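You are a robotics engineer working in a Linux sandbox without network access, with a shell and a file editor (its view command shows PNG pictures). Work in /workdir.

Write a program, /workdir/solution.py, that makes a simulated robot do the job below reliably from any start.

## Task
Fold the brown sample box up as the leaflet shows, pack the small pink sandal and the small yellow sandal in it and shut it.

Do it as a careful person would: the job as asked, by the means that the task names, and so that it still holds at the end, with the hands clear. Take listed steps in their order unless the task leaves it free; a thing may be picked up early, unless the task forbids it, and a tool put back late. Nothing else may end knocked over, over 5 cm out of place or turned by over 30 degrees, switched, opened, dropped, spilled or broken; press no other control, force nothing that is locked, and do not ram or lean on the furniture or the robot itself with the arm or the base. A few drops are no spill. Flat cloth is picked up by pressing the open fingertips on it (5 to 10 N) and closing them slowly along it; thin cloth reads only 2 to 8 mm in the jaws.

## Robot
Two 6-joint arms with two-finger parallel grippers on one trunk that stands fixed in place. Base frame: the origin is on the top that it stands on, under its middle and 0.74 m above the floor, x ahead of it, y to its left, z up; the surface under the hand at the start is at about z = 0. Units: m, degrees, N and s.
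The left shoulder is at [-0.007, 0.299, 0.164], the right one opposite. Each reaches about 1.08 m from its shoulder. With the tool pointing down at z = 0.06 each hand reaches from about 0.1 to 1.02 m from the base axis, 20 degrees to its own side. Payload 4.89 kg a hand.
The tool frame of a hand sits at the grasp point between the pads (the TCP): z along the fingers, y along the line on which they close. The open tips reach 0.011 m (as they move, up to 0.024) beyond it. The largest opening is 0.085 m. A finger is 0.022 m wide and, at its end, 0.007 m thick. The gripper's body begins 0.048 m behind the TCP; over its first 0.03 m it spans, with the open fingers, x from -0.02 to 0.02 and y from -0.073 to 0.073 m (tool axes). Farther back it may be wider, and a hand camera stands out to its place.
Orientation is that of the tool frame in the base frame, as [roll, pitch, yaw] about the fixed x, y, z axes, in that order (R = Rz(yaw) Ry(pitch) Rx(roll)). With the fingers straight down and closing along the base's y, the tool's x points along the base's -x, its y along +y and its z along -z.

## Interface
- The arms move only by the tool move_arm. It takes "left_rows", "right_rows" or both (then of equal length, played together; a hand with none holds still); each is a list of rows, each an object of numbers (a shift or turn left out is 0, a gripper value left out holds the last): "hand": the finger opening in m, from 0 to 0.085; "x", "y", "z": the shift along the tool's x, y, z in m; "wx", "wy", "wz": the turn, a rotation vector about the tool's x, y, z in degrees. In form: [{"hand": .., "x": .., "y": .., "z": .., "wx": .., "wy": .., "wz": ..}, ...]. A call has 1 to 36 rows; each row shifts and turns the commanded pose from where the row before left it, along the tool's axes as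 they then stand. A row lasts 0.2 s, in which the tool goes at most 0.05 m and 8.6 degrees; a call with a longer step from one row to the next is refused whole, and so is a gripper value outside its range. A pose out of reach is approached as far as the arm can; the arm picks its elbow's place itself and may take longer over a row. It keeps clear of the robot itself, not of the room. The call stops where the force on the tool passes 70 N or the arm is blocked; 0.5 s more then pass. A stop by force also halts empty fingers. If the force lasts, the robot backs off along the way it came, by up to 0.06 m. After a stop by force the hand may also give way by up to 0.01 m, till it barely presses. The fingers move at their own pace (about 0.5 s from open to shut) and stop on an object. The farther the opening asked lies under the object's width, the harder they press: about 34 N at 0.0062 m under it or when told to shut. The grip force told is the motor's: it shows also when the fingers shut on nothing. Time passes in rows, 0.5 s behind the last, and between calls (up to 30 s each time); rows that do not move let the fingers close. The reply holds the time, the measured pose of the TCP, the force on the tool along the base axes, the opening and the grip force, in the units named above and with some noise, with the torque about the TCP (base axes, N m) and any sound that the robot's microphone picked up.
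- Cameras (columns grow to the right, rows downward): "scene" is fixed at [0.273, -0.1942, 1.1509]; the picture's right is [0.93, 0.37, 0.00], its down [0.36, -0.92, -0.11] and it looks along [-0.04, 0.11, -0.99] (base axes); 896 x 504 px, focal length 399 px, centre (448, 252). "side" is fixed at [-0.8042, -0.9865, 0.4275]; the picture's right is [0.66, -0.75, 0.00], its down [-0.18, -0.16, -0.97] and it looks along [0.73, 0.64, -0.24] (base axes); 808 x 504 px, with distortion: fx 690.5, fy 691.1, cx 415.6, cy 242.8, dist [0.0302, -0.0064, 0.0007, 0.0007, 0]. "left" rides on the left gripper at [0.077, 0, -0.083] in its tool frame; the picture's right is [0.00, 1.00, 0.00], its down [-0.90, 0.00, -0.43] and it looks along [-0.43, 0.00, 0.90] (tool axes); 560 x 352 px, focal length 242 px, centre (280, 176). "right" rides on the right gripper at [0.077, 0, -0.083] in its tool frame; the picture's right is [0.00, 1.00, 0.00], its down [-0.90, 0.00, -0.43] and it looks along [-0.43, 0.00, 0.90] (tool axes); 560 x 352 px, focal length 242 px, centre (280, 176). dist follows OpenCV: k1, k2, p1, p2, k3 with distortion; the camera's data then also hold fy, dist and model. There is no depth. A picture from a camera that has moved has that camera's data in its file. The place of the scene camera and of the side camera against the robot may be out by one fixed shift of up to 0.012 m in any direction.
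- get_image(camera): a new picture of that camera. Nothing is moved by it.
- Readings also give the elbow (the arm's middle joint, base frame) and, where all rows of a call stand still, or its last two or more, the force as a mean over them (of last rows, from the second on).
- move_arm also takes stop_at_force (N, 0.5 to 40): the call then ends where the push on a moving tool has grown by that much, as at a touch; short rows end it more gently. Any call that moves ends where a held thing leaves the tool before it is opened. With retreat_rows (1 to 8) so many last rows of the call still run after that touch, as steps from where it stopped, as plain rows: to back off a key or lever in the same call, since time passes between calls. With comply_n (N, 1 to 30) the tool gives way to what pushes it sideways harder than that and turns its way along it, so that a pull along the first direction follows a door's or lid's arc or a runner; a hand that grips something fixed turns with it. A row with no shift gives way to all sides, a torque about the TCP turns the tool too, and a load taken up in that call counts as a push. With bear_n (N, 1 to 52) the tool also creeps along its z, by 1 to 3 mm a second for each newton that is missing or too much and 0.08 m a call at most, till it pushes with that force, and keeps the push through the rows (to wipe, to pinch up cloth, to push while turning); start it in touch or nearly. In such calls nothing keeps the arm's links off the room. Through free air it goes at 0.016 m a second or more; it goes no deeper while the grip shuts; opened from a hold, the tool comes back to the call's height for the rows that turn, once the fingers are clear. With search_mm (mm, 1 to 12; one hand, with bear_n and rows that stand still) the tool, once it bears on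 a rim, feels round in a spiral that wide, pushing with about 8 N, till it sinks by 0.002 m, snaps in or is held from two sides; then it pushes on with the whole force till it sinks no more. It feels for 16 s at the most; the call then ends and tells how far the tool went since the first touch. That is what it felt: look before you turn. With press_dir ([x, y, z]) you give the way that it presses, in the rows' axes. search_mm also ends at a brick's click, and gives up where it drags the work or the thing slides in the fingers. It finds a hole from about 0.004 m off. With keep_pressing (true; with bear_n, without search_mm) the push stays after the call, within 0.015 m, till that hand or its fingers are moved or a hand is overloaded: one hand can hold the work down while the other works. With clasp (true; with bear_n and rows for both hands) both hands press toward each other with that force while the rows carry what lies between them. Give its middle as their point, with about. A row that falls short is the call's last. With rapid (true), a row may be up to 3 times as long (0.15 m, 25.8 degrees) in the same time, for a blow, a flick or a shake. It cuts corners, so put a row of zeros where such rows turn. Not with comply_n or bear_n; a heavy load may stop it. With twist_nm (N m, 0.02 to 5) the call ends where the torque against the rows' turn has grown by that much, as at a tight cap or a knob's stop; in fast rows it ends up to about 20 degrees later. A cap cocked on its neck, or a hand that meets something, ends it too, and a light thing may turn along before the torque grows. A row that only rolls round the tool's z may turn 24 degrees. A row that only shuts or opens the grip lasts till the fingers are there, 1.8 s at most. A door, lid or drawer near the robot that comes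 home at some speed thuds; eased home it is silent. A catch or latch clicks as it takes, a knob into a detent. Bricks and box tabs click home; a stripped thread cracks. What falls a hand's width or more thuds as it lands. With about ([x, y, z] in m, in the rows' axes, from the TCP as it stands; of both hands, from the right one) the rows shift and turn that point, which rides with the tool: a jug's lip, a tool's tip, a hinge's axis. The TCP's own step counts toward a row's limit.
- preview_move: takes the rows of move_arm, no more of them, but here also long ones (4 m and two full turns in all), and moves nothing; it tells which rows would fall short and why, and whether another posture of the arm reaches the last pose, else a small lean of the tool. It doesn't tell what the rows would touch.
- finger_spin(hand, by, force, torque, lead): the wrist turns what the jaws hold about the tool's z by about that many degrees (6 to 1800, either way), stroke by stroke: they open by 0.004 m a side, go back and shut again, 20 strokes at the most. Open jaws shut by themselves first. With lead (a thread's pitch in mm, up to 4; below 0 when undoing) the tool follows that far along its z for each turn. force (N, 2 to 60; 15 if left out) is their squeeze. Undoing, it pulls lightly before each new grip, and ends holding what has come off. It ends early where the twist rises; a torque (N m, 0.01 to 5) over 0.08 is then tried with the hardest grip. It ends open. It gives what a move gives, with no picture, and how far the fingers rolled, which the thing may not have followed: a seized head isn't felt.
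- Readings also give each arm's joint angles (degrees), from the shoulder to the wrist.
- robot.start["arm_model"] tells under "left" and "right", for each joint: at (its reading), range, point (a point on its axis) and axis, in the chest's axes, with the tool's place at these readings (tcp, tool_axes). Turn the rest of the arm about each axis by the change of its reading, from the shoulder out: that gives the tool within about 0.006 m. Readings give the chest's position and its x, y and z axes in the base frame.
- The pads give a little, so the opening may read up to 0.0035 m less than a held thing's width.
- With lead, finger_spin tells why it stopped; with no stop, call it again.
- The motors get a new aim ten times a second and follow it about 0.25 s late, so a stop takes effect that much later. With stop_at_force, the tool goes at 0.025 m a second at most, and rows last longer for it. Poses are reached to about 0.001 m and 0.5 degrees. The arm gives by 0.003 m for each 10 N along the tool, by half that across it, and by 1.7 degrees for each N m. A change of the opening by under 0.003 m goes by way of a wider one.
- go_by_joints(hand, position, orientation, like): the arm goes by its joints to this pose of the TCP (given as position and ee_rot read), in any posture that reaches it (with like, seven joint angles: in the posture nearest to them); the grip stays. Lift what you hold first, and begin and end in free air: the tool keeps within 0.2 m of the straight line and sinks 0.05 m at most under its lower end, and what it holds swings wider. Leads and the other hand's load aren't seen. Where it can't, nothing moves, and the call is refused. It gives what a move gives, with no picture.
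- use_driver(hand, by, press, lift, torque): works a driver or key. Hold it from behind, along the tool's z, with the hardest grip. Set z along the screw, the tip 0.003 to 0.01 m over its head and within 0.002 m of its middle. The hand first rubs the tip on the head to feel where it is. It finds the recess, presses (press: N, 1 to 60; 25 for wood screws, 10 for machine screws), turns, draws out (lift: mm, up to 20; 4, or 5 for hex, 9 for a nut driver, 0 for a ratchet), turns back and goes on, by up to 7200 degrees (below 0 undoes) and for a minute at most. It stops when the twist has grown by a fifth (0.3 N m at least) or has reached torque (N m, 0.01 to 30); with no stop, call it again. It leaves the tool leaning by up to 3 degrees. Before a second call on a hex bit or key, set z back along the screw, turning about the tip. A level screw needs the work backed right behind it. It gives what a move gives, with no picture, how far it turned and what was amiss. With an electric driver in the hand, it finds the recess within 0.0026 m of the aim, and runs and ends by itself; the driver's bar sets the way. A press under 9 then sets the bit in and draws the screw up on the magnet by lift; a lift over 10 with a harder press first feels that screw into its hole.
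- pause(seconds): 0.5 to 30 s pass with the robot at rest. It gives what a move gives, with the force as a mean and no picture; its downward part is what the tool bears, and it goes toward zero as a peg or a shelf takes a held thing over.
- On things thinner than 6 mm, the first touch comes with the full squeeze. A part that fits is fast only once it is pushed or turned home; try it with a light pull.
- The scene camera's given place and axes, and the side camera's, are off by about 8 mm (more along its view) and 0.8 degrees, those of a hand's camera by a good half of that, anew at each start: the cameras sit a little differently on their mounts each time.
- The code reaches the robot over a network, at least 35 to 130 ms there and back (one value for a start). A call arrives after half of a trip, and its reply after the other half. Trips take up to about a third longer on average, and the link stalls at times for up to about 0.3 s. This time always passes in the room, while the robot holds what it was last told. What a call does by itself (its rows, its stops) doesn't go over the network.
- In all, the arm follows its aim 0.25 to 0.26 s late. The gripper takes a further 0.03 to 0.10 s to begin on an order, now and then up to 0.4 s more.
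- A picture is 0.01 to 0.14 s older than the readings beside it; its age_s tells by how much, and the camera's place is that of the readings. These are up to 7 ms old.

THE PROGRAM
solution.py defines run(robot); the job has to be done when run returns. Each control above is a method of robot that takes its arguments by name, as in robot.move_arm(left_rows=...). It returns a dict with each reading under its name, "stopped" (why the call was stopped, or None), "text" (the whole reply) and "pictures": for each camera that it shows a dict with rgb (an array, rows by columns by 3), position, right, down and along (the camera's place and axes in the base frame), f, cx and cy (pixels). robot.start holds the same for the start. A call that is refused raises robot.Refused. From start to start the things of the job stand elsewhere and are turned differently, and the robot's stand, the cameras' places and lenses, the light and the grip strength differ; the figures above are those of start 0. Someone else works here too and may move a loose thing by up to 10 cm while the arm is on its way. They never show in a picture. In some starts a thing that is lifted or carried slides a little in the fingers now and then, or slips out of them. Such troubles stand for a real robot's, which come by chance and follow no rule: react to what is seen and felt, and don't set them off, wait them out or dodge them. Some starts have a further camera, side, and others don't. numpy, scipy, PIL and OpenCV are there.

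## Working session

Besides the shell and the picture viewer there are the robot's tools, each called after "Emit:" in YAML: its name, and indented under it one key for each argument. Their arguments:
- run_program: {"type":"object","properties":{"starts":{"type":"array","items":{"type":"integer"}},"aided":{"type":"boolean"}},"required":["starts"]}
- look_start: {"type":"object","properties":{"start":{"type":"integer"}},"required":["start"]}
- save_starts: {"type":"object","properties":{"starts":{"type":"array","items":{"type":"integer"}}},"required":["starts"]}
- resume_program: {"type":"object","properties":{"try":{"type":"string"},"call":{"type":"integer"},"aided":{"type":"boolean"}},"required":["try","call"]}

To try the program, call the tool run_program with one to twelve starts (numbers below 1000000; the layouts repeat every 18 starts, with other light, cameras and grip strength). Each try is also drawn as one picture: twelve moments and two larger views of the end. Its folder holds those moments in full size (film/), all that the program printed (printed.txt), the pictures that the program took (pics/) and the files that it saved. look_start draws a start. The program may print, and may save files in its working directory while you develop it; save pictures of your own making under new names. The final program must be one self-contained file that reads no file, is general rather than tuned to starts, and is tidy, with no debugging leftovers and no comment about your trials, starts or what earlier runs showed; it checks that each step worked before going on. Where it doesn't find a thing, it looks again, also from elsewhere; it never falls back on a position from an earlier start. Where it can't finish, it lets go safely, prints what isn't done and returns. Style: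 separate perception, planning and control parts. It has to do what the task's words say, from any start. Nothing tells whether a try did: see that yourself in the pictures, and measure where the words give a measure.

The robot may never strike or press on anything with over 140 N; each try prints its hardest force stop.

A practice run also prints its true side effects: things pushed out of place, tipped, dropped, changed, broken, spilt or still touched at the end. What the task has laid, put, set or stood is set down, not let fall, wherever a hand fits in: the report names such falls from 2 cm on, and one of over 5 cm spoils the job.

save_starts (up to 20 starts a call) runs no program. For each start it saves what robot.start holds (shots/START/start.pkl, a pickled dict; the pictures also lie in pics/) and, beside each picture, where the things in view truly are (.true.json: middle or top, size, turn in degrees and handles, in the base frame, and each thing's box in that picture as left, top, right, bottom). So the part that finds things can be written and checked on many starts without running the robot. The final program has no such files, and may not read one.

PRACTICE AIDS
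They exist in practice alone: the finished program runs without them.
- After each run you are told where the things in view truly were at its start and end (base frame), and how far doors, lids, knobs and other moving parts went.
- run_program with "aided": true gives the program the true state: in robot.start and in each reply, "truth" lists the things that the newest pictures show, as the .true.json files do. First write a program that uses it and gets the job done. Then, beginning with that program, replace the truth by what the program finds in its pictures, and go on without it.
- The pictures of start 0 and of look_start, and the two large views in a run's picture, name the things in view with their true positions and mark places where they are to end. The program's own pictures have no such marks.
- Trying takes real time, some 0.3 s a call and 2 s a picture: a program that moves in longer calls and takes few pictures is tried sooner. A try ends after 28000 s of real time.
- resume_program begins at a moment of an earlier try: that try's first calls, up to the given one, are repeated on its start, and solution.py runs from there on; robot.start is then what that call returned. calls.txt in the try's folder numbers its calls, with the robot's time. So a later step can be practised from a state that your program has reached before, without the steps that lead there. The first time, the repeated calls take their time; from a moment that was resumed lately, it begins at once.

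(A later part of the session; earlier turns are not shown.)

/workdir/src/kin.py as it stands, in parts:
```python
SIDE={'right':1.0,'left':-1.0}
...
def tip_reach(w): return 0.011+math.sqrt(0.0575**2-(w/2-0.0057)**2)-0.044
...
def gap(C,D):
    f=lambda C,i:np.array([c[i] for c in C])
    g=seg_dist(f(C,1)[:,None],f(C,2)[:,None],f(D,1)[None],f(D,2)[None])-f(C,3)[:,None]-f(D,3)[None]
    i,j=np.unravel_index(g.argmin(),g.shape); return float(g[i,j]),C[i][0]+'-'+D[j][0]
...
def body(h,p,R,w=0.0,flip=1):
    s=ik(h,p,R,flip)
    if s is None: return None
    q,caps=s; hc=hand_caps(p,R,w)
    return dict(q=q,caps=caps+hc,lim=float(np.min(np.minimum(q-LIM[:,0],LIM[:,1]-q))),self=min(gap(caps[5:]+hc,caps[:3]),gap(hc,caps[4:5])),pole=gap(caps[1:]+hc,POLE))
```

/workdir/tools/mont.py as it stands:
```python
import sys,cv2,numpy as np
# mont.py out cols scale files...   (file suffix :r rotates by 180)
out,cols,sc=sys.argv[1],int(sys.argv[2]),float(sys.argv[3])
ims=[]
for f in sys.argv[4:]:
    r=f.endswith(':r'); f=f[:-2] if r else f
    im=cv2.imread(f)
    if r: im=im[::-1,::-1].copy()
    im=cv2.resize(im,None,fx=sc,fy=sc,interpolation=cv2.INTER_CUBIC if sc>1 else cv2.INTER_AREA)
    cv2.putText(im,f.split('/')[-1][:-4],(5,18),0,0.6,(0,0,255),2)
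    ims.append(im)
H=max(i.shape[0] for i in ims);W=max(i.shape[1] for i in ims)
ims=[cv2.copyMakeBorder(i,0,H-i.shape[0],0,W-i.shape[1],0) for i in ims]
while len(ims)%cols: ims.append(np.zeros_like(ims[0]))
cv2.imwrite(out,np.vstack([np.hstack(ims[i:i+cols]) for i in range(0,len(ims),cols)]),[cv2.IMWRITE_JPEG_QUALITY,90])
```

```bash
cd /workdir; head -n 6 runs/005_start2/printed.txt | cut -c1-420; cd runs/005_start2/pics; python3 /workdir/tools/mont.py /workdir/v/a.jpg 2 1 $(ls *.png | grep -v ^000 | head -n 4)
```

```text
 right t 2.4 p [ 0.4196 -0.3503  0.251 ] err [-0.4 -0.3  1. ] aerr [ 0.1 -0.1  0.1] F [0.8, -0.7, -0.2] w 0.0002 q [-10.5, -20.0, 0.0, 120.4, 100.5, 89.9, 41.4]
 left t 4.9 p [ 0.1654 -0.151   0.2009] err [ -2.2  28.5 161.9] aerr [-0.4  2.8  5.3] F [-0.8, -0.1, -0.9] w 0.0 q [75.0, 10.6, 0.0, 108.7, 135.4, 111.3, 22.3]
 left t 6.2 p [ 0.1644 -0.1509  0.1826] err [ -3.2  28.6 162.6] aerr [-0.5  2.8  5.3] F [0.4, 0.8, -0.1] w 0.0 q [75.1, 11.9, 0.0, 110.1, 138.1, 111.3, 22.4]
 #3 box [0.231, -0.219, 0.002] -142.0 0 {'bw': -0.0, 'fw': -0.0, 'iw': -0.0, 'lbe': 0.0, 'lfe': -0.0, 'llw': 0.0, 'ls': 0.0, 'lid': 0.0, 'rfe': -0.0, 'rs': 0.0, 'wt': -0.0} FL [0.4, 0.8, -0.1] FR [-0.3, 0.0, 1.0] []
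 left t 7.8 p [ 0.1737 -0.154   0.1626] err [  6.1  25.5 142.6] aerr [-0.5  2.8  5.3] F [-0.4, 0.0, -0.2] w 0.0 q [74.2, 14.0, 0.0, 111.1, 141.4, 111.0, 21.5]
 #3 box [0.231, -0.219, 0.002] -142.0 0 {'bw': -0.0, 'fw': -0.0, 'iw': -0.0, 'lbe': 0.0, 'lfe': -0.0, 'llw': 0.0, 'ls': 0.0, 'lid': 0.0, 'rfe': -0.0, 'rs': 0.0, 'wt': -0.0} FL [-0.4, 0.0, -0.2] FR [0.8, -1.0, -0.3] []
```

View /workdir/v/a.jpg

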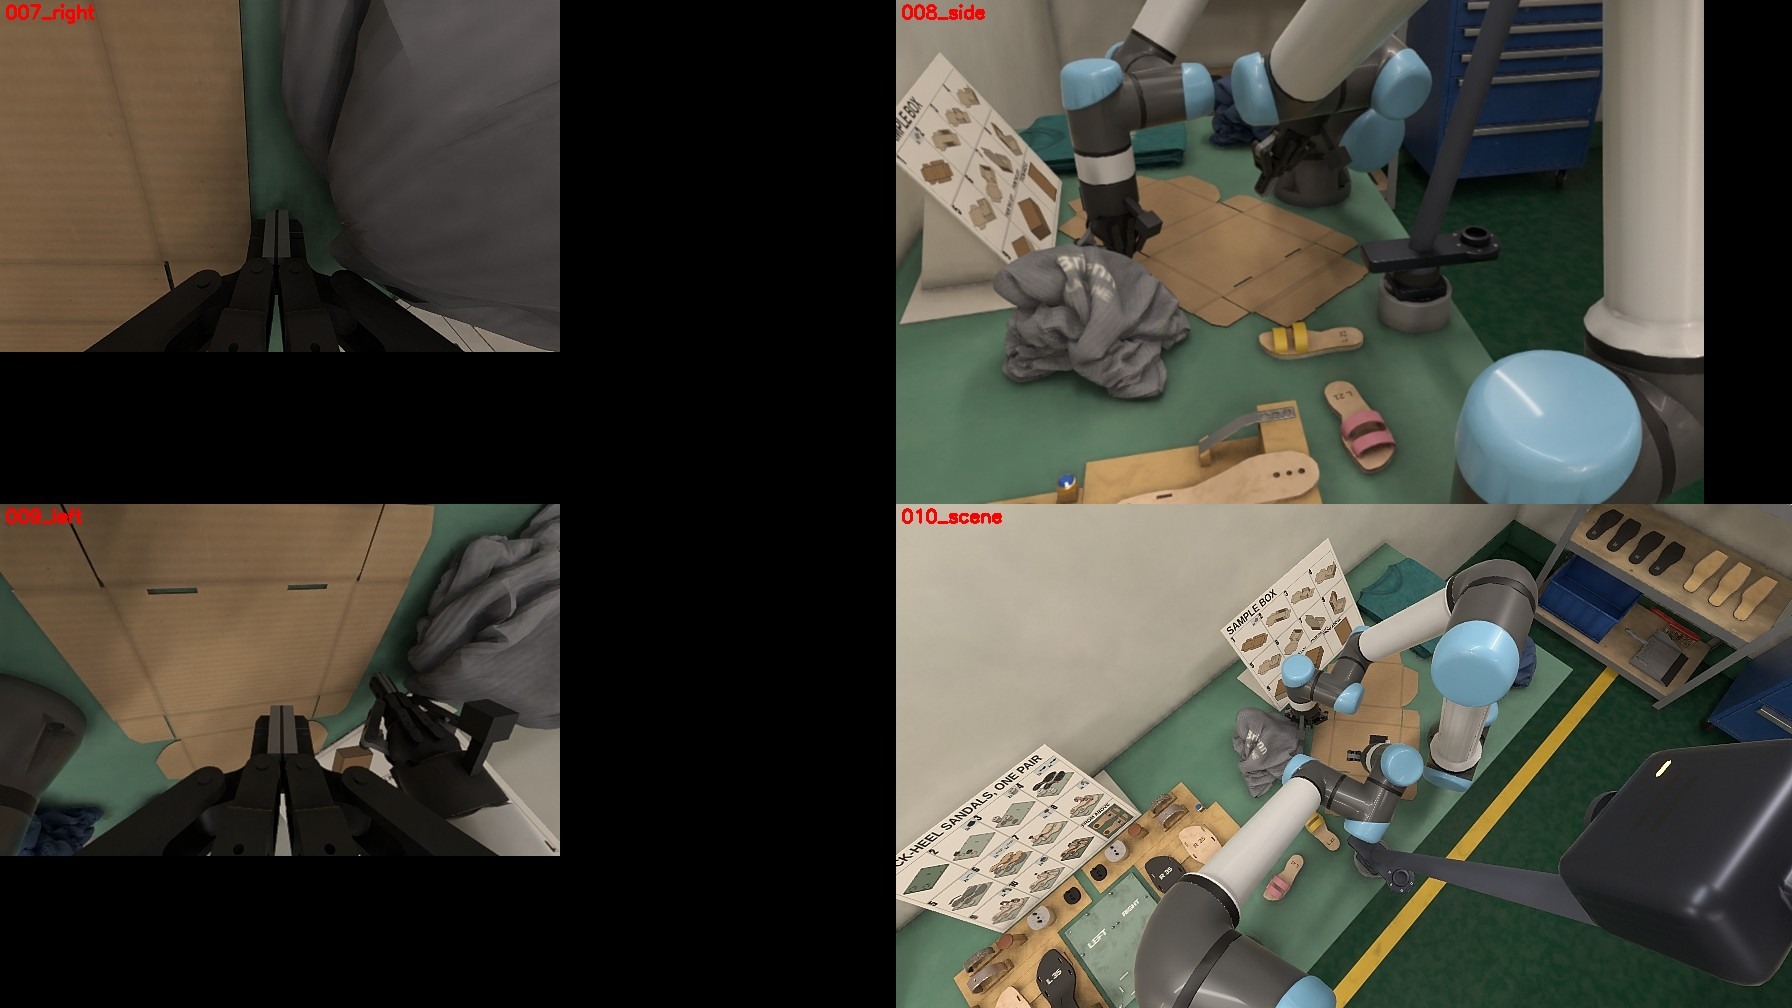

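```bash
cd /workdir; cat > src/lib1.py <<'E'
import math, json, pickle, re
import numpy as np, cv2
from scipy.spatial.transform import Rotation as Rot
np.set_printoptions(suppress=True,linewidth=200)
_LOG=open('log.txt','w')
def log(*a): print(*a,file=_LOG,flush=True)
def A(*v): return np.array(v, float)
def unit(v): v=np.asarray(v,float); return v/np.linalg.norm(v)
def rpy(e): return Rot.from_euler('xyz', e, degrees=True).as_matrix()
def rot(axis, deg): return Rot.from_rotvec(unit(axis)*math.radians(deg)).as_matrix()
def frame(z, x):
    z=unit(z); x=unit(np.asarray(x,float)-z*np.dot(x,z)); return np.column_stack([x,np.cross(z,x),z])
def frame_zy(z, y):
    z=unit(z); y=unit(np.asarray(y,float)-z*np.dot(y,z)); return np.column_stack([np.cross(y,z),y,z])
def sind(a): return math.sin(math.radians(a))
def cosd(a): return math.cos(math.radians(a))
OTHER={'left':'right','right':'left'}
class Bot:
    def __init__(s, robot):
        s.r=robot; s.last=robot.start; s.cmd={}; s.n=0; s.w={}
        for h in ('left','right'): s.cmd[h]=s.pose(h); s.w[h]=min(0.085,max(0,s.last[h+'_gripper_width']))
    def pose(s,h): return A(*s.last[h+'_position']), rpy(s.last[h+'_ee_rot'])
    def force(s,h): return A(*s.last[h+'_contact_force'])
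    def rows(s,h,way,step=0.04,turn=7):
        p,R=s.cmd[h]; out=[]; w0=s.w[h]
        for w in way:
            q,Q=w[0],w[1]; g=w[2] if len(w)>2 and w[2] is not None else w0
            q=p if q is None else np.asarray(q,float); Q=R if Q is None else Q
            rv=Rot.from_matrix(R.T@Q).as_rotvec()
            n=max(1,math.ceil(np.linalg.norm(q-p)/step-1e-9),math.ceil(math.degrees(np.linalg.norm(rv))/turn-1e-9))
            for i in range(n):
                out.append((p+(q-p)*(i+1)/n, R@Rot.from_rotvec(rv*(i+1)/n).as_matrix(), g))
            p,R,w0=q,Q,g
        return out
    def check(s,seq):
        n=max(len(v) for v in seq.values()); worst={}
        for i in range(n):
            B={h:body(h,*(seq[h][min(i,len(seq[h])-1)] if h in seq else (*s.cmd[h],s.w[h]))) for h in OTHER}
            if None in B.values(): worst['reach']=(-1,i); continue
            c={'arms':(gap(B['left']['caps'],B['right']['caps']),0.03)}
            for h in seq: c.update({h+'self':(B[h]['self'],0.045),h+'lim':((B[h]['lim'],str(B[h]['q'].round())),3),h+'pole':(B[h]['pole'],0.005)})
            for k,((g,w),m) in c.items():
                if g<m and g<worst.get(k,(9,))[0]: worst[k]=(round(g,3),w,i,n)
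        if worst: log('  WARN #%d'%(s.n+1),worst)
    def play(s,seq,**kw):
        n=max(len(v) for v in seq.values()); s.check(seq)
        for k in range(0,n,36):
            args={}
            for h,v in seq.items():
                p,R=s.cmd[h]; rows=[]
                for i in range(k,min(n,k+36)):
                    q,Q,g=v[min(i,len(v)-1)]
                    d=R.T@(q-p); w=np.degrees(Rot.from_matrix(R.T@Q).as_rotvec())
                    row=dict(x=d[0],y=d[1],z=d[2],wx=w[0],wy=w[1],wz=w[2])
                    if g is not None and abs(g-s.w[h])>1e-6: row['hand']=g; s.w[h]=g
                    rows.append({a:float(b) for a,b in row.items()}); p,R=q,Q
                args[h+'_rows']=rows; s.cmd[h]=(p,R)
            s.last=s.r.move_arm(**args,**kw); s.n+=1
            nt=s.notes()
            if nt: log('  NOTE #%d'%s.n,nt)
            for h in seq:
                e=np.linalg.norm(s.pose(h)[0]-s.cmd[h][0])
                if s.last['stopped'] or 'bear_n' in kw or 'comply_n' in kw or e>0.015:
                    if e>0.015 and not s.last['stopped']: log('  SHORT',h,round(e,3))
                    s.cmd[h]=s.pose(h)
            if s.last['stopped']: break
        return s.last
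    def notes(s):
        return [l[:200] for l in s.last['text'].split('\n') if not re.match(r'(time|left_|right_|chest|left joints|right joints)',l)]
    def go(s,h,*way,step=0.04,turn=7,**kw):
        return s.play({h:s.rows(h,way,step,turn)},**kw)
    def still(s,h,n=3,**kw):
        return s.play({h:[(*s.cmd[h],s.w[h])]*n},**kw)
    def say(s,h,tag=''):
        p,R=s.pose(h); c,C=s.cmd[h]
        log(tag,h[0],'#%d'%s.n,'p',p.round(4),'err',((p-c)*1000).round(1),np.degrees(Rot.from_matrix(R@C.T).as_rotvec()).round(1),'F',s.last[h+'_contact_force'],'M',s.last[h+'_moment'],'w',s.last[h+'_gripper_width'],s.last[h+'_gripper_force'])
    def pic(s,cam):
        s.last=s.r.get_image(camera=cam); s.n+=1
        return s.last['pictures'][cam]
E
cat > src/dev.py <<'E'
def down(yaw): return frame([0,0,-1],[cosd(yaw),sind(yaw),0])
def truth(b): return {t['name'].replace('brown sample box','').strip() or 'box':t for t in b.last.get('truth',[])}
def boxframe(b):
    t=truth(b)['box']; return A(*t['centre'][:2],0), rot([0,0,1],t['yaw']+180)
def angs(b,tag=''):
    T=truth(b); x=T.get('box',{})
    sh=lambda k:''.join(w[0] for w in k.split()) if ' ' in k else k
    log(tag,'#%d'%b.n,'box',x.get('centre'),x.get('yaw'),x.get('tilt'),' '.join('%s=%g'%(sh(k),v['now']) for k,v in sorted(T.items()) if 'now' in v and abs(v['now'])>0.25))
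E
cat > src/e1.py <<'E'
def run(robot):
    b=Bot(robot); o,Rb=boxframe(b); u,v,Z=Rb.T
    P=lambda a,c,z:o+a*u+c*v+z*Z
    h='right'; vv=-0.05; c=0.102; L=0.058; a=0.016
    def pose(al,w,ui,zi):
        R=rot(v,-al)@frame_zy(-Z,u)
        corner=A(0,-w/2-(0.007 if al>0 else 0),tip_reach(w))
        pt=P(ui-(0.007 if al>0 else 0),vv,zi)
        return pt-R@corner,R,w
    w=0.080
    b.go(h,(A(0.42,-0.35,0.25),frame_zy(-Z,u),w),pose(-1.5,w,c-a,0.05),pose(-1.5,w,c-a,0.008)); b.say(h)
    b.go(h,pose(-1.5,w,c-a,0.0)); b.say(h,'press'); angs(b)
    w=0.071
    b.go(h,pose(-1.5,w,c-a,0.0)); b.say(h,'close'); angs(b)
    b.pic('right')
    for a0,a1 in [(0,10),(10,20),(20,30),(30,40)]:
        b.go(h,*[pose(al,w,c-a,0.0) for al in np.linspace(a0,a1,4)[1:]]); angs(b,a1); b.say(h)
    b.pic('side'); b.pic('right')
    b.go(h,pose(40,0.085,c-a,0.0)); angs(b,'open'); b.say(h)
    b.still(h,10); angs(b,'wait')
    b.pic('side')
E
cat > tools/b.sh <<'E'
#!/bin/bash
cd /workdir; cat src/lib1.py src/kin.py src/dev.py "$@" > solution.py; python3 -m py_compile solution.py
E
cat > tools/l.sh <<'E'
#!/bin/bash
cd /workdir; d=$(ls -d runs/* | sort | tail -n ${1:-1} | head -n 1); echo $d; cat $(find $d -name log.txt) | cut -c1-260
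E
chmod +x tools/*.sh; tools/b.sh src/e1.py
```

```text
(no output)
```

Emit:
run_program:
  starts: [2]
  aided: true

```text
start 2: the program ran to its end; ended at 14 s after 13 calls; force stops 0; side effects: sample box is still touched; picture: runs/006_start2/film.png
truly, at the start (base frame, m): brown sample box middle [0.231, -0.219, 0.002], turned -142.0 degrees; small pink sandal middle [0.132, 0.197, 0.015], turned 99.0 degrees; brown sample box inside top [0.232, -0.221, 0.003], turned -142.0 degrees; small yellow sandal middle [0.154, 0.043, 0.015], turned -4.0 degrees; grey t-shirt middle [0.43, -0.019, 0.047]; box leaflet middle [0.614, -0.329, 0.133], turned -86.0 degrees; brown sample box lid flap middle [0.434, -0.482, 0.002], turned to 0.0 degrees (shut 90.0, open 0.0); folded teal t-shirt middle [0.467, -0.724, 0.029], turned -89.0 degrees; brown sample box left side middle [0.334, -0.139, 0.002], turned to 0.0 degrees (shut 90.0, open 0.0); folded teal t-shirt middle [0.484, -0.719, 0.009], turned -91.0 degrees; jewel stud middle [0.438, 0.234, 0.022], turned 0.0 degrees; brown sample box left front ear middle [0.265, -0.05, 0.002], turned to -0.0 degrees (shut 90.0, open 0.0); brown sample box left back ear middle [0.403, -0.228, 0.002], turned to 0.0 degrees (shut 90.0, open 0.0); brown sample box left lid wing middle [0.466, -0.328, 0.002], turned to 0.0 degrees (shut 90.0, open 0.0); bent shank middle [0.257, 0.212, 0.035], turned 0.0 degrees; brown sample box lid middle [0.37, -0.398, 0.002], turned to 0.0 degrees (shut 90.0, open 0.0)
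truly, at the end (base frame, m): brown sample box middle [0.232, -0.218, 0.002], turned -142.0 degrees; small pink sandal middle [0.132, 0.197, 0.015], turned 99.0 degrees; brown sample box inside top [0.233, -0.22, 0.003], turned -142.0 degrees; small yellow sandal middle [0.154, 0.043, 0.015], turned -4.0 degrees; brown sample box left side middle [0.336, -0.138, 0.002], turned to 0.5 degrees (shut 90.0, open 0.0); brown sample box left back ear middle [0.405, -0.227, 0.002], turned to 0.2 degrees (shut 90.0, open 0.0); brown sample box back wall middle [0.303, -0.31, 0.002], turned to 0.0 degrees (shut 90.0, open 0.0); brown sample box left front ear middle [0.267, -0.049, 0.002], turned to -0.0 degrees (shut 90.0, open 0.0); brown sample box left lid wing middle [0.468, -0.327, 0.002], turned to 0.0 degrees (shut 90.0, open 0.0); grey t-shirt middle [0.43, -0.019, 0.047]; brown sample box front wall middle [0.162, -0.127, 0.002], turned to -0.0 degrees (shut 90.0, open 0.0); brown sample box lid middle [0.371, -0.397, 0.002], turned to -0.0 degrees (shut 90.0, open 0.0); brown sample box wall top middle [0.142, -0.101, 0.002], turned to -0.0 degrees (shut 90.0, open 0.0); brown sample box right side middle [0.129, -0.298, 0.002], turned to 0.0 degrees (shut 90.0, open 0.0); brown sample box right back ear middle [0.198, -0.387, 0.002], turned to 0.1 degrees (shut 90.0, open 0.0); brown sample box inner wall middle [0.122, -0.076, 0.002], turned to -0.0 degrees (shut 90.0, open 0.0)
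truly, parts that move: brown sample box lid flap turns from 90 (shut) to 0 (open) degrees: 0 at the start, 0 to 0 on the way, 0 at the end; brown sample box left side turns from 90 (shut) to 0 (open) degrees: 0 at the start, 0 to 0.5 on the way, 0.5 at the end; brown sample box left front ear turns from 90 (shut) to 0 (open) degrees: -0 at the start, -0 to -0 on the way, -0 at the end; brown sample box left back ear turns from 90 (shut) to 0 (open) degrees: 0 at the start, 0 to 0.2 on the way, 0.2 at the end; brown sample box left lid wing turns from 90 (shut) to 0 (open) degrees: 0 at the start, 0 to 0 on the way, 0 at the end; brown sample box lid turns from 90 (shut) to 0 (open) degrees: 0 at the start, 0 to 0 on the way, -0 at the end; brown sample box back wall turns from 90 (shut) to 0 (open) degrees: -0 at the start, -0 to -0 on the way, 0 at the end; brown sample box front wall turns from 90 (shut) to 0 (open) degrees: -0 at the start, -0 to -0 on the way, -0 at the end
```

```bash
cd /workdir; tools/l.sh
```

```text
runs/006_start2
 r #1 p [ 0.3613 -0.1814  0.0204] err [-0.  -0.8  0.3] [-0.1  0.   0.2] F [0.7, -0.7, -0.3] M [0.0, 0.0, -0.03] w 0.0802 0.0
press r #2 p [ 0.3613 -0.1814  0.0138] err [-0.  -0.8  1.7] [-0.3  0.2 -0. ] F [-1.4, 0.9, 5.7] M [-0.07, 0.13, -0.05] w 0.0808 1.8
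 #2 box [0.231, -0.219, 0.002] -142.0 0 
close r #3 p [ 0.3577 -0.1838  0.017 ] err [-0.2 -0.5  1.8] [-0.2  0.3 -0. ] F [1.0, 1.5, 6.0] M [-0.03, 0.13, -0.03] w 0.072 3.2
 #3 box [0.229, -0.22, 0.002] -142.0 0 
  NOTE #5 ['stopped in row 3 (right hand): the held thing left the tool; the commanded pose is now the measured one']
10 #5 box [0.229, -0.22, 0.002] -142.0 0 ls=0.5
 r #5 p [ 0.3565 -0.1849  0.0208] err [0. 0. 0.] [0. 0. 0.] F [0.6, 1.1, 1.9] M [-0.06, 0.04, 0.04] w 0.0705 0.1
20 #6 box [0.23, -0.22, 0.002] -142.0 0 ls=0.5
 r #6 p [ 0.3508 -0.189   0.0308] err [-0.3 -0.4  1.1] [-0.2  0.2  0.1] F [-1.4, -0.8, 3.5] M [-0.06, 0.08, -0.01] w 0.0712 0.3
  WARN #7 {'rightself': (0.011, 'w2-sh', 2, 3), 'rightlim': (0.44, '[  6.   6. 164. 196.  74.  61.]', 2, 3)}
  NOTE #7 ["right hand out of reach, approached as far as the arm can: row 3 (row 3: the arm would meet the robot's body; short by 0.003 m and 3.0 degrees)"]
30 #7 box [0.23, -0.22, 0.002] -142.0 0 ls=0.5
 r #7 p [ 0.3494 -0.1902  0.0326] err [ 2.7  1.9 -2.7] [-3.9  5.1  0.2] F [-0.6, -2.3, 4.6] M [-0.16, 0.16, 0.0] w 0.0715 1.4
  WARN #8 {'rightself': (-0.039, 'w2-sh', 2, 3), 'rightlim': (-7.299, '[ -2.  27. 171. 230.  66.  57.]', 2, 3)}
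  NOTE #8 ["right hand out of reach, approached as far as the arm can: row 1 (row 1: the arm would meet the robot's body; short by 0.003 m and 3.0 degrees)"]
40 #8 box [0.23, -0.22, 0.002] -142.0 0 ls=0.5
 r #8 p [ 0.3494 -0.1902  0.0325] err [ 7.9  5.9 -7.2] [-10.   13.    0.2] F [-0.1, -2.0, 4.3] M [-0.14, 0.1, 0.06] w 0.0715 0.8
  WARN #11 {'rightself': (-0.027, 'w2-sh', 0, 1), 'rightlim': (-5.453, '[ -0.  24. 169. 227.  67.  59.]', 0, 1)}
open #11 box [0.232, -0.218, 0.002] -142.0 0 ls=0.5
 r #11 p [ 0.3555 -0.1852  0.0307] err [ 7.2  5.6 -9.7] [-9.9 12.8  0.2] F [-1.7, -1.6, 4.6] M [-0.12, 0.13, -0.02] w 0.0861 0.1
  WARN #12 {'rightself': (-0.027, 'w2-sh', 0, 10), 'rightlim': (-5.453, '[ -0.  24. 169. 227.  67.  59.]', 0, 10)}
wait #12 box [0.232, -0.218, 0.002] -142.0 0 ls=0.5
```

```bash
cd /workdir; cat >> src/dev.py <<'E'
def swing(b,h,az,r=0.36,z=0.35):
    B=A(0.06,-0.42*SIDE[h],0); p,R=b.cmd[h]; d=p-B; a0=math.degrees(math.atan2(d[1],d[0]))
    n=max(1,int(abs(az-a0)/6)+1)
    return [(B+A(r*cosd(a),r*sind(a),z),down(a+180)) for a in np.linspace(a0,az,n+1)]
def go_on(b,h,way,**kw):
    for k in range(4):
        b.go(h,*way,**kw)
        if not b.last['stopped'] or 'held thing' not in b.last['stopped']: return
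        p=b.pose(h)[0]; i=int(np.argmin([np.linalg.norm(w[0]-p) for w in way])); way=way[i:]
E
cat > src/e1.py <<'E'
def run(robot):
    b=Bot(robot); o,Rb=boxframe(b); u,v,Z=Rb.T
    P=lambda a,c,z:o+a*u+c*v+z*Z
    b.go('right',*swing(b,'right',-145),step=0.05,turn=8.5); b.say('right')
    h='left'; vv=-0.05; c=0.102; L=0.058; a=0.016
    def pose(al,w,ui,zi):
        R=rot(v,-al)@frame_zy(-Z,u)
        corner=A(0,-w/2-(0.007 if al>0 else 0),tip_reach(w))
        pt=P(ui-(0.007 if al>0 else 0),vv,zi)
        return pt-R@corner,R,w
    w=0.080
    b.go(h,(A(0.35,-0.1,0.25),frame_zy(-Z,u),w),pose(-1.5,w,c-a,0.05),pose(-1.5,w,c-a,0.008)); b.say(h)
    zi=-0.004
    b.go(h,pose(-1,w,c-a,zi)); b.say(h,'press'); angs(b)
    w=0.068
    b.go(h,pose(-1,w,c-a,zi)); b.say(h,'close'); angs(b)
    b.pic(h)
    for a0,a1 in [(0,5),(5,10),(10,20),(20,30),(30,40)]:
        go_on(b,h,[pose(al,w,c-a,zi) for al in np.linspace(a0,a1,4)[1:]]); angs(b,a1); b.say(h)
    b.pic('side'); b.pic(h)
    b.go(h,pose(40,0.085,c-a,zi)); angs(b,'open'); b.say(h)
    b.still(h,10); angs(b,'wait')
    b.pic('side')
E
tools/b.sh src/e1.py
```

```text
(no output)
```

Emit:
run_program:
  starts: [2]
  aided: true

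```text
start 2: the program ran to its end; ended at 23 s after 16 calls; force stops 0; side effects: sample box is still touched; picture: runs/007_start2/film.png
truly, at the start (base frame, m): brown sample box middle [0.231, -0.219, 0.002], turned -142.0 degrees; small pink sandal middle [0.132, 0.197, 0.015], turned 99.0 degrees; brown sample box inside top [0.232, -0.221, 0.003], turned -142.0 degrees; small yellow sandal middle [0.154, 0.043, 0.015], turned -4.0 degrees; grey t-shirt middle [0.43, -0.019, 0.047]; box leaflet middle [0.614, -0.329, 0.133], turned -86.0 degrees; brown sample box lid flap middle [0.434, -0.482, 0.002], turned to 0.0 degrees (shut 90.0, open 0.0); folded teal t-shirt middle [0.467, -0.724, 0.029], turned -89.0 degrees; brown sample box left side middle [0.334, -0.139, 0.002], turned to 0.0 degrees (shut 90.0, open 0.0); folded teal t-shirt middle [0.484, -0.719, 0.009], turned -91.0 degrees; jewel stud middle [0.438, 0.234, 0.022], turned 0.0 degrees; brown sample box left front ear middle [0.265, -0.05, 0.002], turned to -0.0 degrees (shut 90.0, open 0.0); brown sample box left back ear middle [0.403, -0.228, 0.002], turned to 0.0 degrees (shut 90.0, open 0.0); brown sample box left lid wing middle [0.466, -0.328, 0.002], turned to 0.0 degrees (shut 90.0, open 0.0); bent shank middle [0.257, 0.212, 0.035], turned 0.0 degrees; brown sample box lid middle [0.37, -0.398, 0.002], turned to 0.0 degrees (shut 90.0, open 0.0)
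truly, at the end (base frame, m): brown sample box middle [0.232, -0.219, 0.002], turned -142.0 degrees; small pink sandal middle [0.132, 0.197, 0.015], turned 99.0 degrees; brown sample box inside top [0.233, -0.221, 0.003], turned -142.0 degrees; small yellow sandal middle [0.154, 0.043, 0.015], turned -4.0 degrees; brown sample box left side middle [0.335, -0.139, 0.002], turned to 0.1 degrees (shut 90.0, open 0.0); brown sample box left back ear middle [0.404, -0.229, 0.002], turned to 0.1 degrees (shut 90.0, open 0.0); brown sample box back wall middle [0.303, -0.311, 0.002], turned to 0.0 degrees (shut 90.0, open 0.0); brown sample box left front ear middle [0.266, -0.05, 0.002], turned to 0.0 degrees (shut 90.0, open 0.0); brown sample box left lid wing middle [0.467, -0.328, 0.002], turned to 0.0 degrees (shut 90.0, open 0.0); grey t-shirt middle [0.43, -0.019, 0.047]; brown sample box front wall middle [0.161, -0.128, 0.002], turned to 0.0 degrees (shut 90.0, open 0.0); brown sample box lid middle [0.371, -0.398, 0.002], turned to -0.0 degrees (shut 90.0, open 0.0); brown sample box wall top middle [0.141, -0.102, 0.002], turned to 0.0 degrees (shut 90.0, open 0.0); brown sample box right side middle [0.129, -0.299, 0.002], turned to 0.1 degrees (shut 90.0, open 0.0); brown sample box right back ear middle [0.198, -0.388, 0.002], turned to 0.1 degrees (shut 90.0, open 0.0); brown sample box inner wall middle [0.122, -0.077, 0.002], turned to -0.0 degrees (shut 90.0, open 0.0)
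truly, parts that move: brown sample box lid flap turns from 90 (shut) to 0 (open) degrees: 0 at the start, 0 to 0 on the way, 0 at the end; brown sample box left side turns from 90 (shut) to 0 (open) degrees: 0 at the start, 0 to 8.1 on the way, 0.1 at the end; brown sample box left front ear turns from 90 (shut) to 0 (open) degrees: -0 at the start, -0 to -0 on the way, 0 at the end; brown sample box left back ear turns from 90 (shut) to 0 (open) degrees: 0 at the start, 0 to 0.1 on the way, 0.1 at the end; brown sample box left lid wing turns from 90 (shut) to 0 (open) degrees: 0 at the start, 0 to 0 on the way, 0 at the end; brown sample box lid turns from 90 (shut) to 0 (open) degrees: 0 at the start, 0 to 0 on the way, -0 at the end; brown sample box back wall turns from 90 (shut) to 0 (open) degrees: -0 at the start, -0 to 0.1 on the way, 0 at the end; brown sample box front wall turns from 90 (shut) to 0 (open) degrees: -0 at the start, -0 to -0 on the way, 0 at the end
```

```bash
cd /workdir; tools/l.sh
```

```text
runs/007_start2
 r #1 p [-0.2348 -0.6254  0.3498] err [ 0.1  1.1 -0.2] [ 0.1  0.1 -0.2] F [-0.2, 0.3, -0.3] M [0.03, -0.03, -0.01] w 0.0851 0.0
 l #2 p [ 0.3614 -0.1811  0.0202] err [ 0.1 -0.5  0.1] [ 0.1 -0.3  0. ] F [0.3, -0.6, -0.9] M [0.0, -0.03, 0.0] w 0.0801 0.1
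press l #3 p [ 0.3608 -0.1816  0.0134] err [-0.4 -0.9  5. ] [-0.4  0.2 -0.1] F [-2.4, 2.5, 11.5] M [0.02, 0.05, -0.04] w 0.0823 5.3
 #3 box [0.231, -0.219, 0.002] -142.0 0 
close l #4 p [ 0.3585 -0.185   0.0175] err [ 1.9 -0.7  5. ] [-0.5  0.2 -0.2] F [3.3, 3.9, 10.1] M [-0.17, 0.32, -0.05] w 0.0707 7.9
 #4 box [0.23, -0.221, 0.002] -142.0 0 ls=0.6
5 #6 box [0.229, -0.222, 0.002] -142.0 0 ls=8.1
 l #6 p [ 0.3565 -0.1868  0.0216] err [ 1.4 -1.3  5. ] [-0.4  0.4 -0.2] F [2.8, 3.1, 9.9] M [-0.22, 0.34, -0.04] w 0.0703 6.8
  NOTE #7 ['stopped in row 3 (left hand): the held thing left the tool; the commanded pose is now the measured one']
10 #8 box [0.229, -0.222, 0.002] -142.0 0 
 l #8 p [ 0.3529 -0.1886  0.0242] err [-0.6 -1.9  4.3] [-0.6  0.   0.1] F [-1.7, -4.8, 10.8] M [-0.3, 0.32, 0.05] w 0.0694 4.6
20 #9 box [0.231, -0.22, 0.002] -142.0 0 
 l #9 p [ 0.349  -0.191   0.0281] err [-0.8 -1.4  2.1] [-0.4  0.2 -0.2] F [-1.1, -0.7, 6.0] M [-0.14, 0.14, 0.01] w 0.0694 2.4
30 #10 box [0.232, -0.218, 0.002] -142.0 0 
 l #10 p [ 0.3455 -0.193   0.0315] err [0.2 0.2 0.2] [-0.  -0.1 -0.1] F [0.9, -0.6, 2.9] M [-0.08, 0.03, 0.04] w 0.069 0.0
40 #11 box [0.231, -0.219, 0.002] -142.0 0 
 l #11 p [ 0.3398 -0.1974  0.036 ] err [-0.3 -0.2  0.6] [-0.1 -0.1 -0.1] F [1.4, 0.4, 2.5] M [-0.01, 0.04, 0.0] w 0.069 0.0
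open #14 box [0.232, -0.219, 0.002] -142.0 0 
 l #14 p [ 0.348  -0.1918  0.0371] err [-0.3 -1.   0.7] [-0.1  0.1 -0.1] F [-1.9, 1.3, 3.4] M [-0.09, 0.11, 0.0] w 0.0861 0.9
wait #15 box [0.232, -0.219, 0.002] -142.0 0 
```

```bash
cd /workdir; cat >> src/dev.py <<'E'
def leaned(az,tilt,yaw): return rot([-sind(az),cosd(az),0],tilt)@down(yaw)
def score(h,p,R,w,others):
    B=body(h,p,R,w)
    if B is None: return -1
    s=min(B['self'][0]-0.045,B['pole'][0],(B['lim']-3)*0.005)
    for o in others: s=min(s,gap(B['caps'],o['caps'])[0]-0.025)
    return s
def best_hold(h,tip,others,maxtilt=30):
    best=(-9,)
    for tilt in np.arange(0,maxtilt+1,10):
        for az in range(0,360,30) if tilt else [0]:
            for yaw in range(0,360,45):
                R=leaned(az,tilt,yaw); s=min(0.03,score(h,tip-0.024*R[:,2],R,0,others))-tilt*1e-4
                if s>best[0]: best=(s,az,tilt,yaw)
    return best
E
cat > /tmp/t.py <<'E'
import os; os.chdir('/tmp')
for f in 'lib1','kin','dev': exec(open(f'/workdir/src/{f}.py').read())
o=A(0.231,-0.219,0); u,v,Z=rot([0,0,1],38).T; P=lambda a,c,z:o+a*u+c*v+z*Z
for sg in (1,-1):
  R=frame_zy(-Z,u*sg)
  O=[body('right',P(a,-0.05,z),R) for a,z in [(0.175,0.1),(0.167,0.025),(0.08,0.07)]]
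  print([(b['self'],b['q'].round()) for b in O])
  for t in [(0,0.07),(-0.05,0.07),(0,0.11)]: print(t,best_hold('left',P(*t,0.003),O))
E
python3 /tmp/t.py
```

```text
[((0.10745525996449112, 'palm-fa'), array([ 20.,   1., 128., 129.,  90.,  72.])), ((0.10743104920656507, 'palm-fa'), array([ 20.,  10., 134., 144.,  90.,  72.])), ((0.10745782005003668, 'palm-fa'), array([ 15., -10., 144., 134.,  90.,  67.]))]
(0, 0.07) (np.float64(0.027999999999999997), 150, np.int64(20), 135)
(-0.05, 0.07) (np.float64(0.027999999999999997), 90, np.int64(20), 90)
(0, 0.11) (np.float64(0.028999999999999998), 120, np.int64(10), 45)
[((0.10745525996449112, 'palm-fa'), array([  20.,    1.,  128.,  129.,   90., -108.])), ((0.10743104920656507, 'palm-fa'), array([  20.,   10.,  134.,  144.,   90., -108.])), ((0.10745782005003668, 'palm-fa'), array([  15.,  -10.,  144.,  134.,   90., -113.]))]
(0, 0.07) (np.float64(0.027999999999999997), 90, np.int64(20), 45)
(-0.05, 0.07) (np.float64(0.027999999999999997), 90, np.int64(20), 0)
(0, 0.11) (np.float64(0.028999999999999998), 60, np.int64(10), 0)
```

```bash
cd /workdir; cat > src/e1.py <<'E'
def run(robot):
    b=Bot(robot); o,Rb=boxframe(b); u,v,Z=Rb.T
    P=lambda a,c,z:o+a*u+c*v+z*Z
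    R=frame_zy(-Z,u); vv=-0.05
    b.go('right',(A(0.42,-0.35,0.25),R,0.0),(P(0.172,vv,0.1),R),(P(0.172,vv,0.030),R),(P(0.172,vv,0.0248),R)); b.say('right')
    RH=leaned(120,25,90); tip=P(-0.05,0.07,0.003); z=RH[:,2]
    b.go('left',(A(0.25,0.05,0.25),RH,0.0),(tip-z*0.1,RH),(tip-z*0.024+Z*0.012,RH)); b.say('left')
    b.go('left',(tip-z*0.024-Z*0.002,RH)); b.say('left'); angs(b)
    b.pic('right'); b.pic('left');b.pic('side')
    for uu in (0.168,0.166,0.165,0.164):
        b.go('right',(P(uu,vv,0.0248),R),(None,None),(None,None)); b.say('right',uu); angs(b)
    L=0.058; off=0.164-0.160
    def at(a): a=math.radians(a); return P(0.102+L*math.cos(a)+off,vv,0.0248+L*math.sin(a))
    for a0,a1 in [(0,5),(5,10),(10,25),(25,45)]:
        b.go('right',*[(at(a),R) for a in np.linspace(a0,a1,5)[1:]],(None,None),(None,None)); angs(b,a1); b.say('right')
    b.pic('side')
    b.go('right',(P(0.175,vv,0.07),R)); angs(b,'rel'); b.still('right',10); angs(b,'wait')
    b.pic('side')
E
tools/b.sh src/e1.py
```

```text
(no output)
```

Emit:
run_program:
  starts: [2]
  aided: true

```text
start 2: the program ran to its end; ended at 26 s after 18 calls; force stops 0; side effects: sample box is still touched; picture: runs/008_start2/film.png
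truly, at the start (base frame, m): brown sample box middle [0.231, -0.219, 0.002], turned -142.0 degrees; small pink sandal middle [0.132, 0.197, 0.015], turned 99.0 degrees; brown sample box inside top [0.232, -0.221, 0.003], turned -142.0 degrees; small yellow sandal middle [0.154, 0.043, 0.015], turned -4.0 degrees; grey t-shirt middle [0.43, -0.019, 0.047]; box leaflet middle [0.614, -0.329, 0.133], turned -86.0 degrees; brown sample box lid flap middle [0.434, -0.482, 0.002], turned to 0.0 degrees (shut 90.0, open 0.0); folded teal t-shirt middle [0.467, -0.724, 0.029], turned -89.0 degrees; brown sample box left side middle [0.334, -0.139, 0.002], turned to 0.0 degrees (shut 90.0, open 0.0); folded teal t-shirt middle [0.484, -0.719, 0.009], turned -91.0 degrees; jewel stud middle [0.438, 0.234, 0.022], turned 0.0 degrees; brown sample box left front ear middle [0.265, -0.05, 0.002], turned to -0.0 degrees (shut 90.0, open 0.0); brown sample box left back ear middle [0.403, -0.228, 0.002], turned to 0.0 degrees (shut 90.0, open 0.0); brown sample box left lid wing middle [0.466, -0.328, 0.002], turned to 0.0 degrees (shut 90.0, open 0.0); bent shank middle [0.257, 0.212, 0.035], turned 0.0 degrees; brown sample box lid middle [0.37, -0.398, 0.002], turned to 0.0 degrees (shut 90.0, open 0.0)
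truly, at the end (base frame, m): brown sample box middle [0.231, -0.22, 0.002], turned -142.0 degrees; small pink sandal middle [0.132, 0.197, 0.015], turned 99.0 degrees; brown sample box inside top [0.232, -0.221, 0.003], turned -142.0 degrees; small yellow sandal middle [0.154, 0.043, 0.015], turned -4.0 degrees; brown sample box front wall middle [0.16, -0.128, 0.002], turned to 0.0 degrees (shut 90.0, open 0.0); brown sample box wall top middle [0.14, -0.103, 0.002], turned to -0.0 degrees (shut 90.0, open 0.0); brown sample box right front ear middle [0.059, -0.211, 0.002], turned to 0.0 degrees (shut 90.0, open 0.0); brown sample box left side middle [0.334, -0.14, 0.002], turned to 0.0 degrees (shut 90.0, open 0.0); brown sample box left back ear middle [0.403, -0.229, 0.002], turned to 0.0 degrees (shut 90.0, open 0.0); brown sample box inner wall middle [0.121, -0.078, 0.002], turned to -0.0 degrees (shut 90.0, open 0.0); brown sample box right side middle [0.128, -0.3, 0.002], turned to 0.0 degrees (shut 90.0, open 0.0); grey t-shirt middle [0.43, -0.019, 0.047]; brown sample box left front ear middle [0.265, -0.051, 0.002], turned to 0.0 degrees (shut 90.0, open 0.0); brown sample box back wall middle [0.302, -0.311, 0.002], turned to -0.0 degrees (shut 90.0, open 0.0); brown sample box left lid wing middle [0.466, -0.328, 0.002], turned to -0.0 degrees (shut 90.0, open 0.0); brown sample box right back ear middle [0.197, -0.389, 0.002], turned to -0.0 degrees (shut 90.0, open 0.0)
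truly, parts that move: brown sample box lid flap turns from 90 (shut) to 0 (open) degrees: 0 at the start, 0 to 0 on the way, 0 at the end; brown sample box left side turns from 90 (shut) to 0 (open) degrees: 0 at the start, 0 to 0 on the way, 0 at the end; brown sample box left front ear turns from 90 (shut) to 0 (open) degrees: -0 at the start, -0 to -0 on the way, 0 at the end; brown sample box left back ear turns from 90 (shut) to 0 (open) degrees: 0 at the start, 0 to 0 on the way, 0 at the end; brown sample box left lid wing turns from 90 (shut) to 0 (open) degrees: 0 at the start, 0 to 0 on the way, -0 at the end; brown sample box lid turns from 90 (shut) to 0 (open) degrees: 0 at the start, 0 to 0 on the way, 0 at the end; brown sample box back wall turns from 90 (shut) to 0 (open) degrees: -0 at the start, -0 to -0 on the way, -0 at the end; brown sample box front wall turns from 90 (shut) to 0 (open) degrees: -0 at the start, -0 to -0 on the way, 0 at the end
```

```bash
cd /workdir; tools/l.sh
```

```text
runs/008_start2
 r #1 p [ 0.3974 -0.1533  0.0253] err [ 0.1 -0.8  0.5] [0.  0.1 0. ] F [0.9, -0.4, -0.2] M [-0.02, 0.02, -0.03] w 0.0002 21.6
 l #2 p [ 0.143  -0.186   0.0359] err [-0.4 -0.2 -0.9] [0.2 0.1 0.1] F [-0.7, 0.0, -0.7] M [-0.05, 0.04, -0.03] w 0.0 23.0
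 l #3 p [ 0.1436 -0.1863  0.0279] err [ 0.2 -0.5  5.1] [-0.2 -0.2  0.1] F [-0.6, 1.8, 12.9] M [0.03, -0.08, 0.0] w 0.0 19.3
 #3 box [0.231, -0.22, 0.002] -142.0 0 
0.168 r #7 p [ 0.3947 -0.1558  0.0253] err [ 0.5 -0.8  0.5] [0.  0.1 0. ] F [-0.2, -0.4, -1.2] M [-0.01, 0.02, -0.01] w 0.0002 22.0
 #7 box [0.231, -0.22, 0.002] -142.0 0 
0.166 r #8 p [ 0.3928 -0.1567  0.0252] err [ 0.2 -0.5  0.4] [0.  0.1 0. ] F [-0.3, -0.3, -0.7] M [-0.01, -0.04, -0.03] w 0.0002 21.3
 #8 box [0.231, -0.22, 0.002] -142.0 0 
0.165 r #9 p [ 0.3919 -0.1581  0.0257] err [ 0.1 -1.3  0.9] [0.  0.1 0. ] F [1.3, -0.4, 0.6] M [-0.04, -0.01, -0.03] w 0.0002 22.1
 #9 box [0.231, -0.22, 0.002] -142.0 0 
0.164 r #10 p [ 0.3906 -0.1581  0.0264] err [-0.4 -0.7  1.6] [-0.1  0.1 -0. ] F [1.1, 0.4, 1.9] M [0.04, 0.01, 0.01] w 0.0002 21.3
 #10 box [0.231, -0.22, 0.002] -142.0 0 
5 #11 box [0.231, -0.22, 0.002] -142.0 0 
 r #11 p [ 0.3902 -0.158   0.0304] err [-0.6 -0.4  0.5] [0.  0.1 0. ] F [-0.9, 0.6, 0.2] M [0.02, 0.02, 0.03] w 0.0002 21.7
10 #12 box [0.231, -0.22, 0.002] -142.0 0 
 r #12 p [ 0.3897 -0.1584  0.0362] err [-0.6 -0.4  1.3] [0.  0.1 0. ] F [1.0, 0.4, -0.1] M [0.0, 0.01, 0.02] w 0.0002 21.6
25 #13 box [0.231, -0.22, 0.002] -142.0 0 
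 r #13 p [ 0.3859 -0.162   0.0498] err [-0.8 -1.2  0.5] [0.  0.1 0. ] F [-0.7, 0.9, -0.2] M [0.02, 0.01, 0.0] w 0.0002 21.8
45 #14 box [0.231, -0.22, 0.002] -142.0 0 
 r #14 p [ 0.3775 -0.1691  0.0661] err [-0.1 -1.2  0.3] [0.  0.1 0. ] F [-0.5, -0.2, -0.7] M [-0.03, 0.0, 0.0] w 0.0002 21.1
rel #16 box [0.231, -0.22, 0.002] -142.0 0 
wait #17 box [0.231, -0.22, 0.002] -142.0 0 
```

```bash
cd /workdir; cat > src/e1.py <<'E'
def run(robot):
    b=Bot(robot); Z=A(0,0,1)
    # left camera looks at the right hand from nearby
    Rc=frame([-0.43,0,0.9],[0.9,0,0.43])
    tip=A(0.40,-0.22,0.12)
    b.go('right',(A(0.42,-0.35,0.25),down(90),0.0),(tip,down(90)))
    look=unit([0,-1,-0.25]); R=frame(look,[0,0,-1])@Rc.T
    R=leaned(100,55,270)
    cam=tip+A(0,0,0.0)-R@A(-0.2,0,0.98)*0.17
    b.go('left',(A(0.3,0.05,0.3),leaned(100,30,200),0.085),(cam-R@A(0.077,0,-0.083),R)); b.say('left')
    b.pic('left')
    b.go('right',(tip,down(90),0.03)); b.pic('left')
    b.go('right',(tip,down(0),0.0)); b.pic('left')
E
tools/b.sh src/e1.py;  cd runs/008_start2/pics; python3 /workdir/tools/mont.py /workdir/v/a.jpg 2 1.5 $(ls *.png | grep -v ^000 | head -n 2)
```

```text
(no output)
```

Emit:
run_program:
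  starts: [2]

```text
start 2: the program ran to its end; ended at 13 s after 7 calls; force stops 0; side effects: none; picture: runs/009_start2/film.png
truly, at the start (base frame, m): brown sample box middle [0.231, -0.219, 0.002], turned -142.0 degrees; small pink sandal middle [0.132, 0.197, 0.015], turned 99.0 degrees; brown sample box inside top [0.232, -0.221, 0.003], turned -142.0 degrees; small yellow sandal middle [0.154, 0.043, 0.015], turned -4.0 degrees; grey t-shirt middle [0.43, -0.019, 0.047]; box leaflet middle [0.614, -0.329, 0.133], turned -86.0 degrees; brown sample box lid flap middle [0.434, -0.482, 0.002], turned to 0.0 degrees (shut 90.0, open 0.0); folded teal t-shirt middle [0.467, -0.724, 0.029], turned -89.0 degrees; brown sample box left side middle [0.334, -0.139, 0.002], turned to 0.0 degrees (shut 90.0, open 0.0); folded teal t-shirt middle [0.484, -0.719, 0.009], turned -91.0 degrees; jewel stud middle [0.438, 0.234, 0.022], turned 0.0 degrees; brown sample box left front ear middle [0.265, -0.05, 0.002], turned to -0.0 degrees (shut 90.0, open 0.0); brown sample box left back ear middle [0.403, -0.228, 0.002], turned to 0.0 degrees (shut 90.0, open 0.0); brown sample box left lid wing middle [0.466, -0.328, 0.002], turned to 0.0 degrees (shut 90.0, open 0.0); bent shank middle [0.257, 0.212, 0.035], turned 0.0 degrees; brown sample box lid middle [0.37, -0.398, 0.002], turned to 0.0 degrees (shut 90.0, open 0.0)
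truly, at the end (base frame, m): brown sample box middle [0.231, -0.219, 0.002], turned -142.0 degrees; small pink sandal middle [0.132, 0.197, 0.015], turned 99.0 degrees; brown sample box inside top [0.232, -0.221, 0.003], turned -142.0 degrees; small yellow sandal middle [0.154, 0.043, 0.015], turned -4.0 degrees; brown sample box left back ear middle [0.403, -0.228, 0.002], turned to 0.0 degrees (shut 90.0, open 0.0); brown sample box left side middle [0.334, -0.139, 0.002], turned to 0.0 degrees (shut 90.0, open 0.0); grey t-shirt middle [0.43, -0.019, 0.047]; brown sample box left lid wing middle [0.466, -0.328, 0.002], turned to 0.0 degrees (shut 90.0, open 0.0); brown sample box back wall middle [0.302, -0.311, 0.002], turned to -0.0 degrees (shut 90.0, open 0.0); brown sample box left front ear middle [0.265, -0.05, 0.002], turned to -0.0 degrees (shut 90.0, open 0.0); brown sample box lid middle [0.37, -0.398, 0.002], turned to 0.0 degrees (shut 90.0, open 0.0); box leaflet middle [0.614, -0.329, 0.133], turned -86.0 degrees; brown sample box front wall middle [0.16, -0.128, 0.002], turned to -0.0 degrees (shut 90.0, open 0.0); brown sample box wall top middle [0.14, -0.102, 0.002], turned to -0.0 degrees (shut 90.0, open 0.0); brown sample box right back ear middle [0.197, -0.388, 0.002], turned to 0.0 degrees (shut 90.0, open 0.0); brown sample box lid flap middle [0.434, -0.482, 0.002], turned to 0.0 degrees (shut 90.0, open 0.0)
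truly, parts that move: brown sample box lid flap turns from 90 (shut) to 0 (open) degrees: 0 at the start, 0 to 0 on the way, 0 at the end; brown sample box left side turns from 90 (shut) to 0 (open) degrees: 0 at the start, 0 to 0 on the way, 0 at the end; brown sample box left front ear turns from 90 (shut) to 0 (open) degrees: -0 at the start, -0 to -0 on the way, -0 at the end; brown sample box left back ear turns from 90 (shut) to 0 (open) degrees: 0 at the start, 0 to 0 on the way, 0 at the end; brown sample box left lid wing turns from 90 (shut) to 0 (open) degrees: 0 at the start, 0 to 0 on the way, 0 at the end; brown sample box lid turns from 90 (shut) to 0 (open) degrees: 0 at the start, 0 to 0 on the way, 0 at the end; brown sample box back wall turns from 90 (shut) to 0 (open) degrees: -0 at the start, -0 to -0 on the way, -0 at the end; brown sample box front wall turns from 90 (shut) to 0 (open) degrees: -0 at the start, -0 to -0 on the way, -0 at the end
```

```bash
cd /workdir; tools/l.sh; cd runs/009_start2/pics; python3 /workdir/tools/mont.py /workdir/v/a.jpg 2 1.6 $(ls *.png | grep -v ^000 | head -n 3) ../../008_start2/pics/004_right.png
```

```text
runs/009_start2
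  WARN #2 {'arms': (0.009, 'cam-cam', 16, 17)}
 l #2 p [ 0.3907 -0.1272  0.1331] err [-0.5  0.1 -0.2] [-0.   0.1 -0.1] F [-0.8, 0.1, -0.4] M [-0.02, 0.03, -0.02] w 0.0851 0.0
  WARN #4 {'arms': (0.009, 'cam-cam', 0, 1)}
  WARN #6 {'arms': (0.012, 'cam-cam', 0, 13), 'rightlim': (-1.761, '[ 11.  -7. 132. 125.  90. 177.]', 10, 13)}
  NOTE #6 ['right hand out of reach, approached as far as the arm can: row 12 (row 12: joint 6 at its end (1 is at the shoulder); short by 0.001 m and 7.0 degrees)'][ WARN:0@0.038] global loadsave.cpp:275 findDecoder imread_('../../008_start2/pics/004_right.png'): can't open/read file: check file path/integrity
Traceback (most recent call last):
  File "/workdir/tools/mont.py", line 9, in <module>
    im=cv2.resize(im,None,fx=sc,fy=sc,interpolation=cv2.INTER_CUBIC if sc>1 else cv2.INTER_AREA)
cv2.error: OpenCV(4.12.0) /io/opencv/modules/imgproc/src/resize.cpp:4208: error: (-215:Assertion failed) !ssize.empty() in function 'resize'
```

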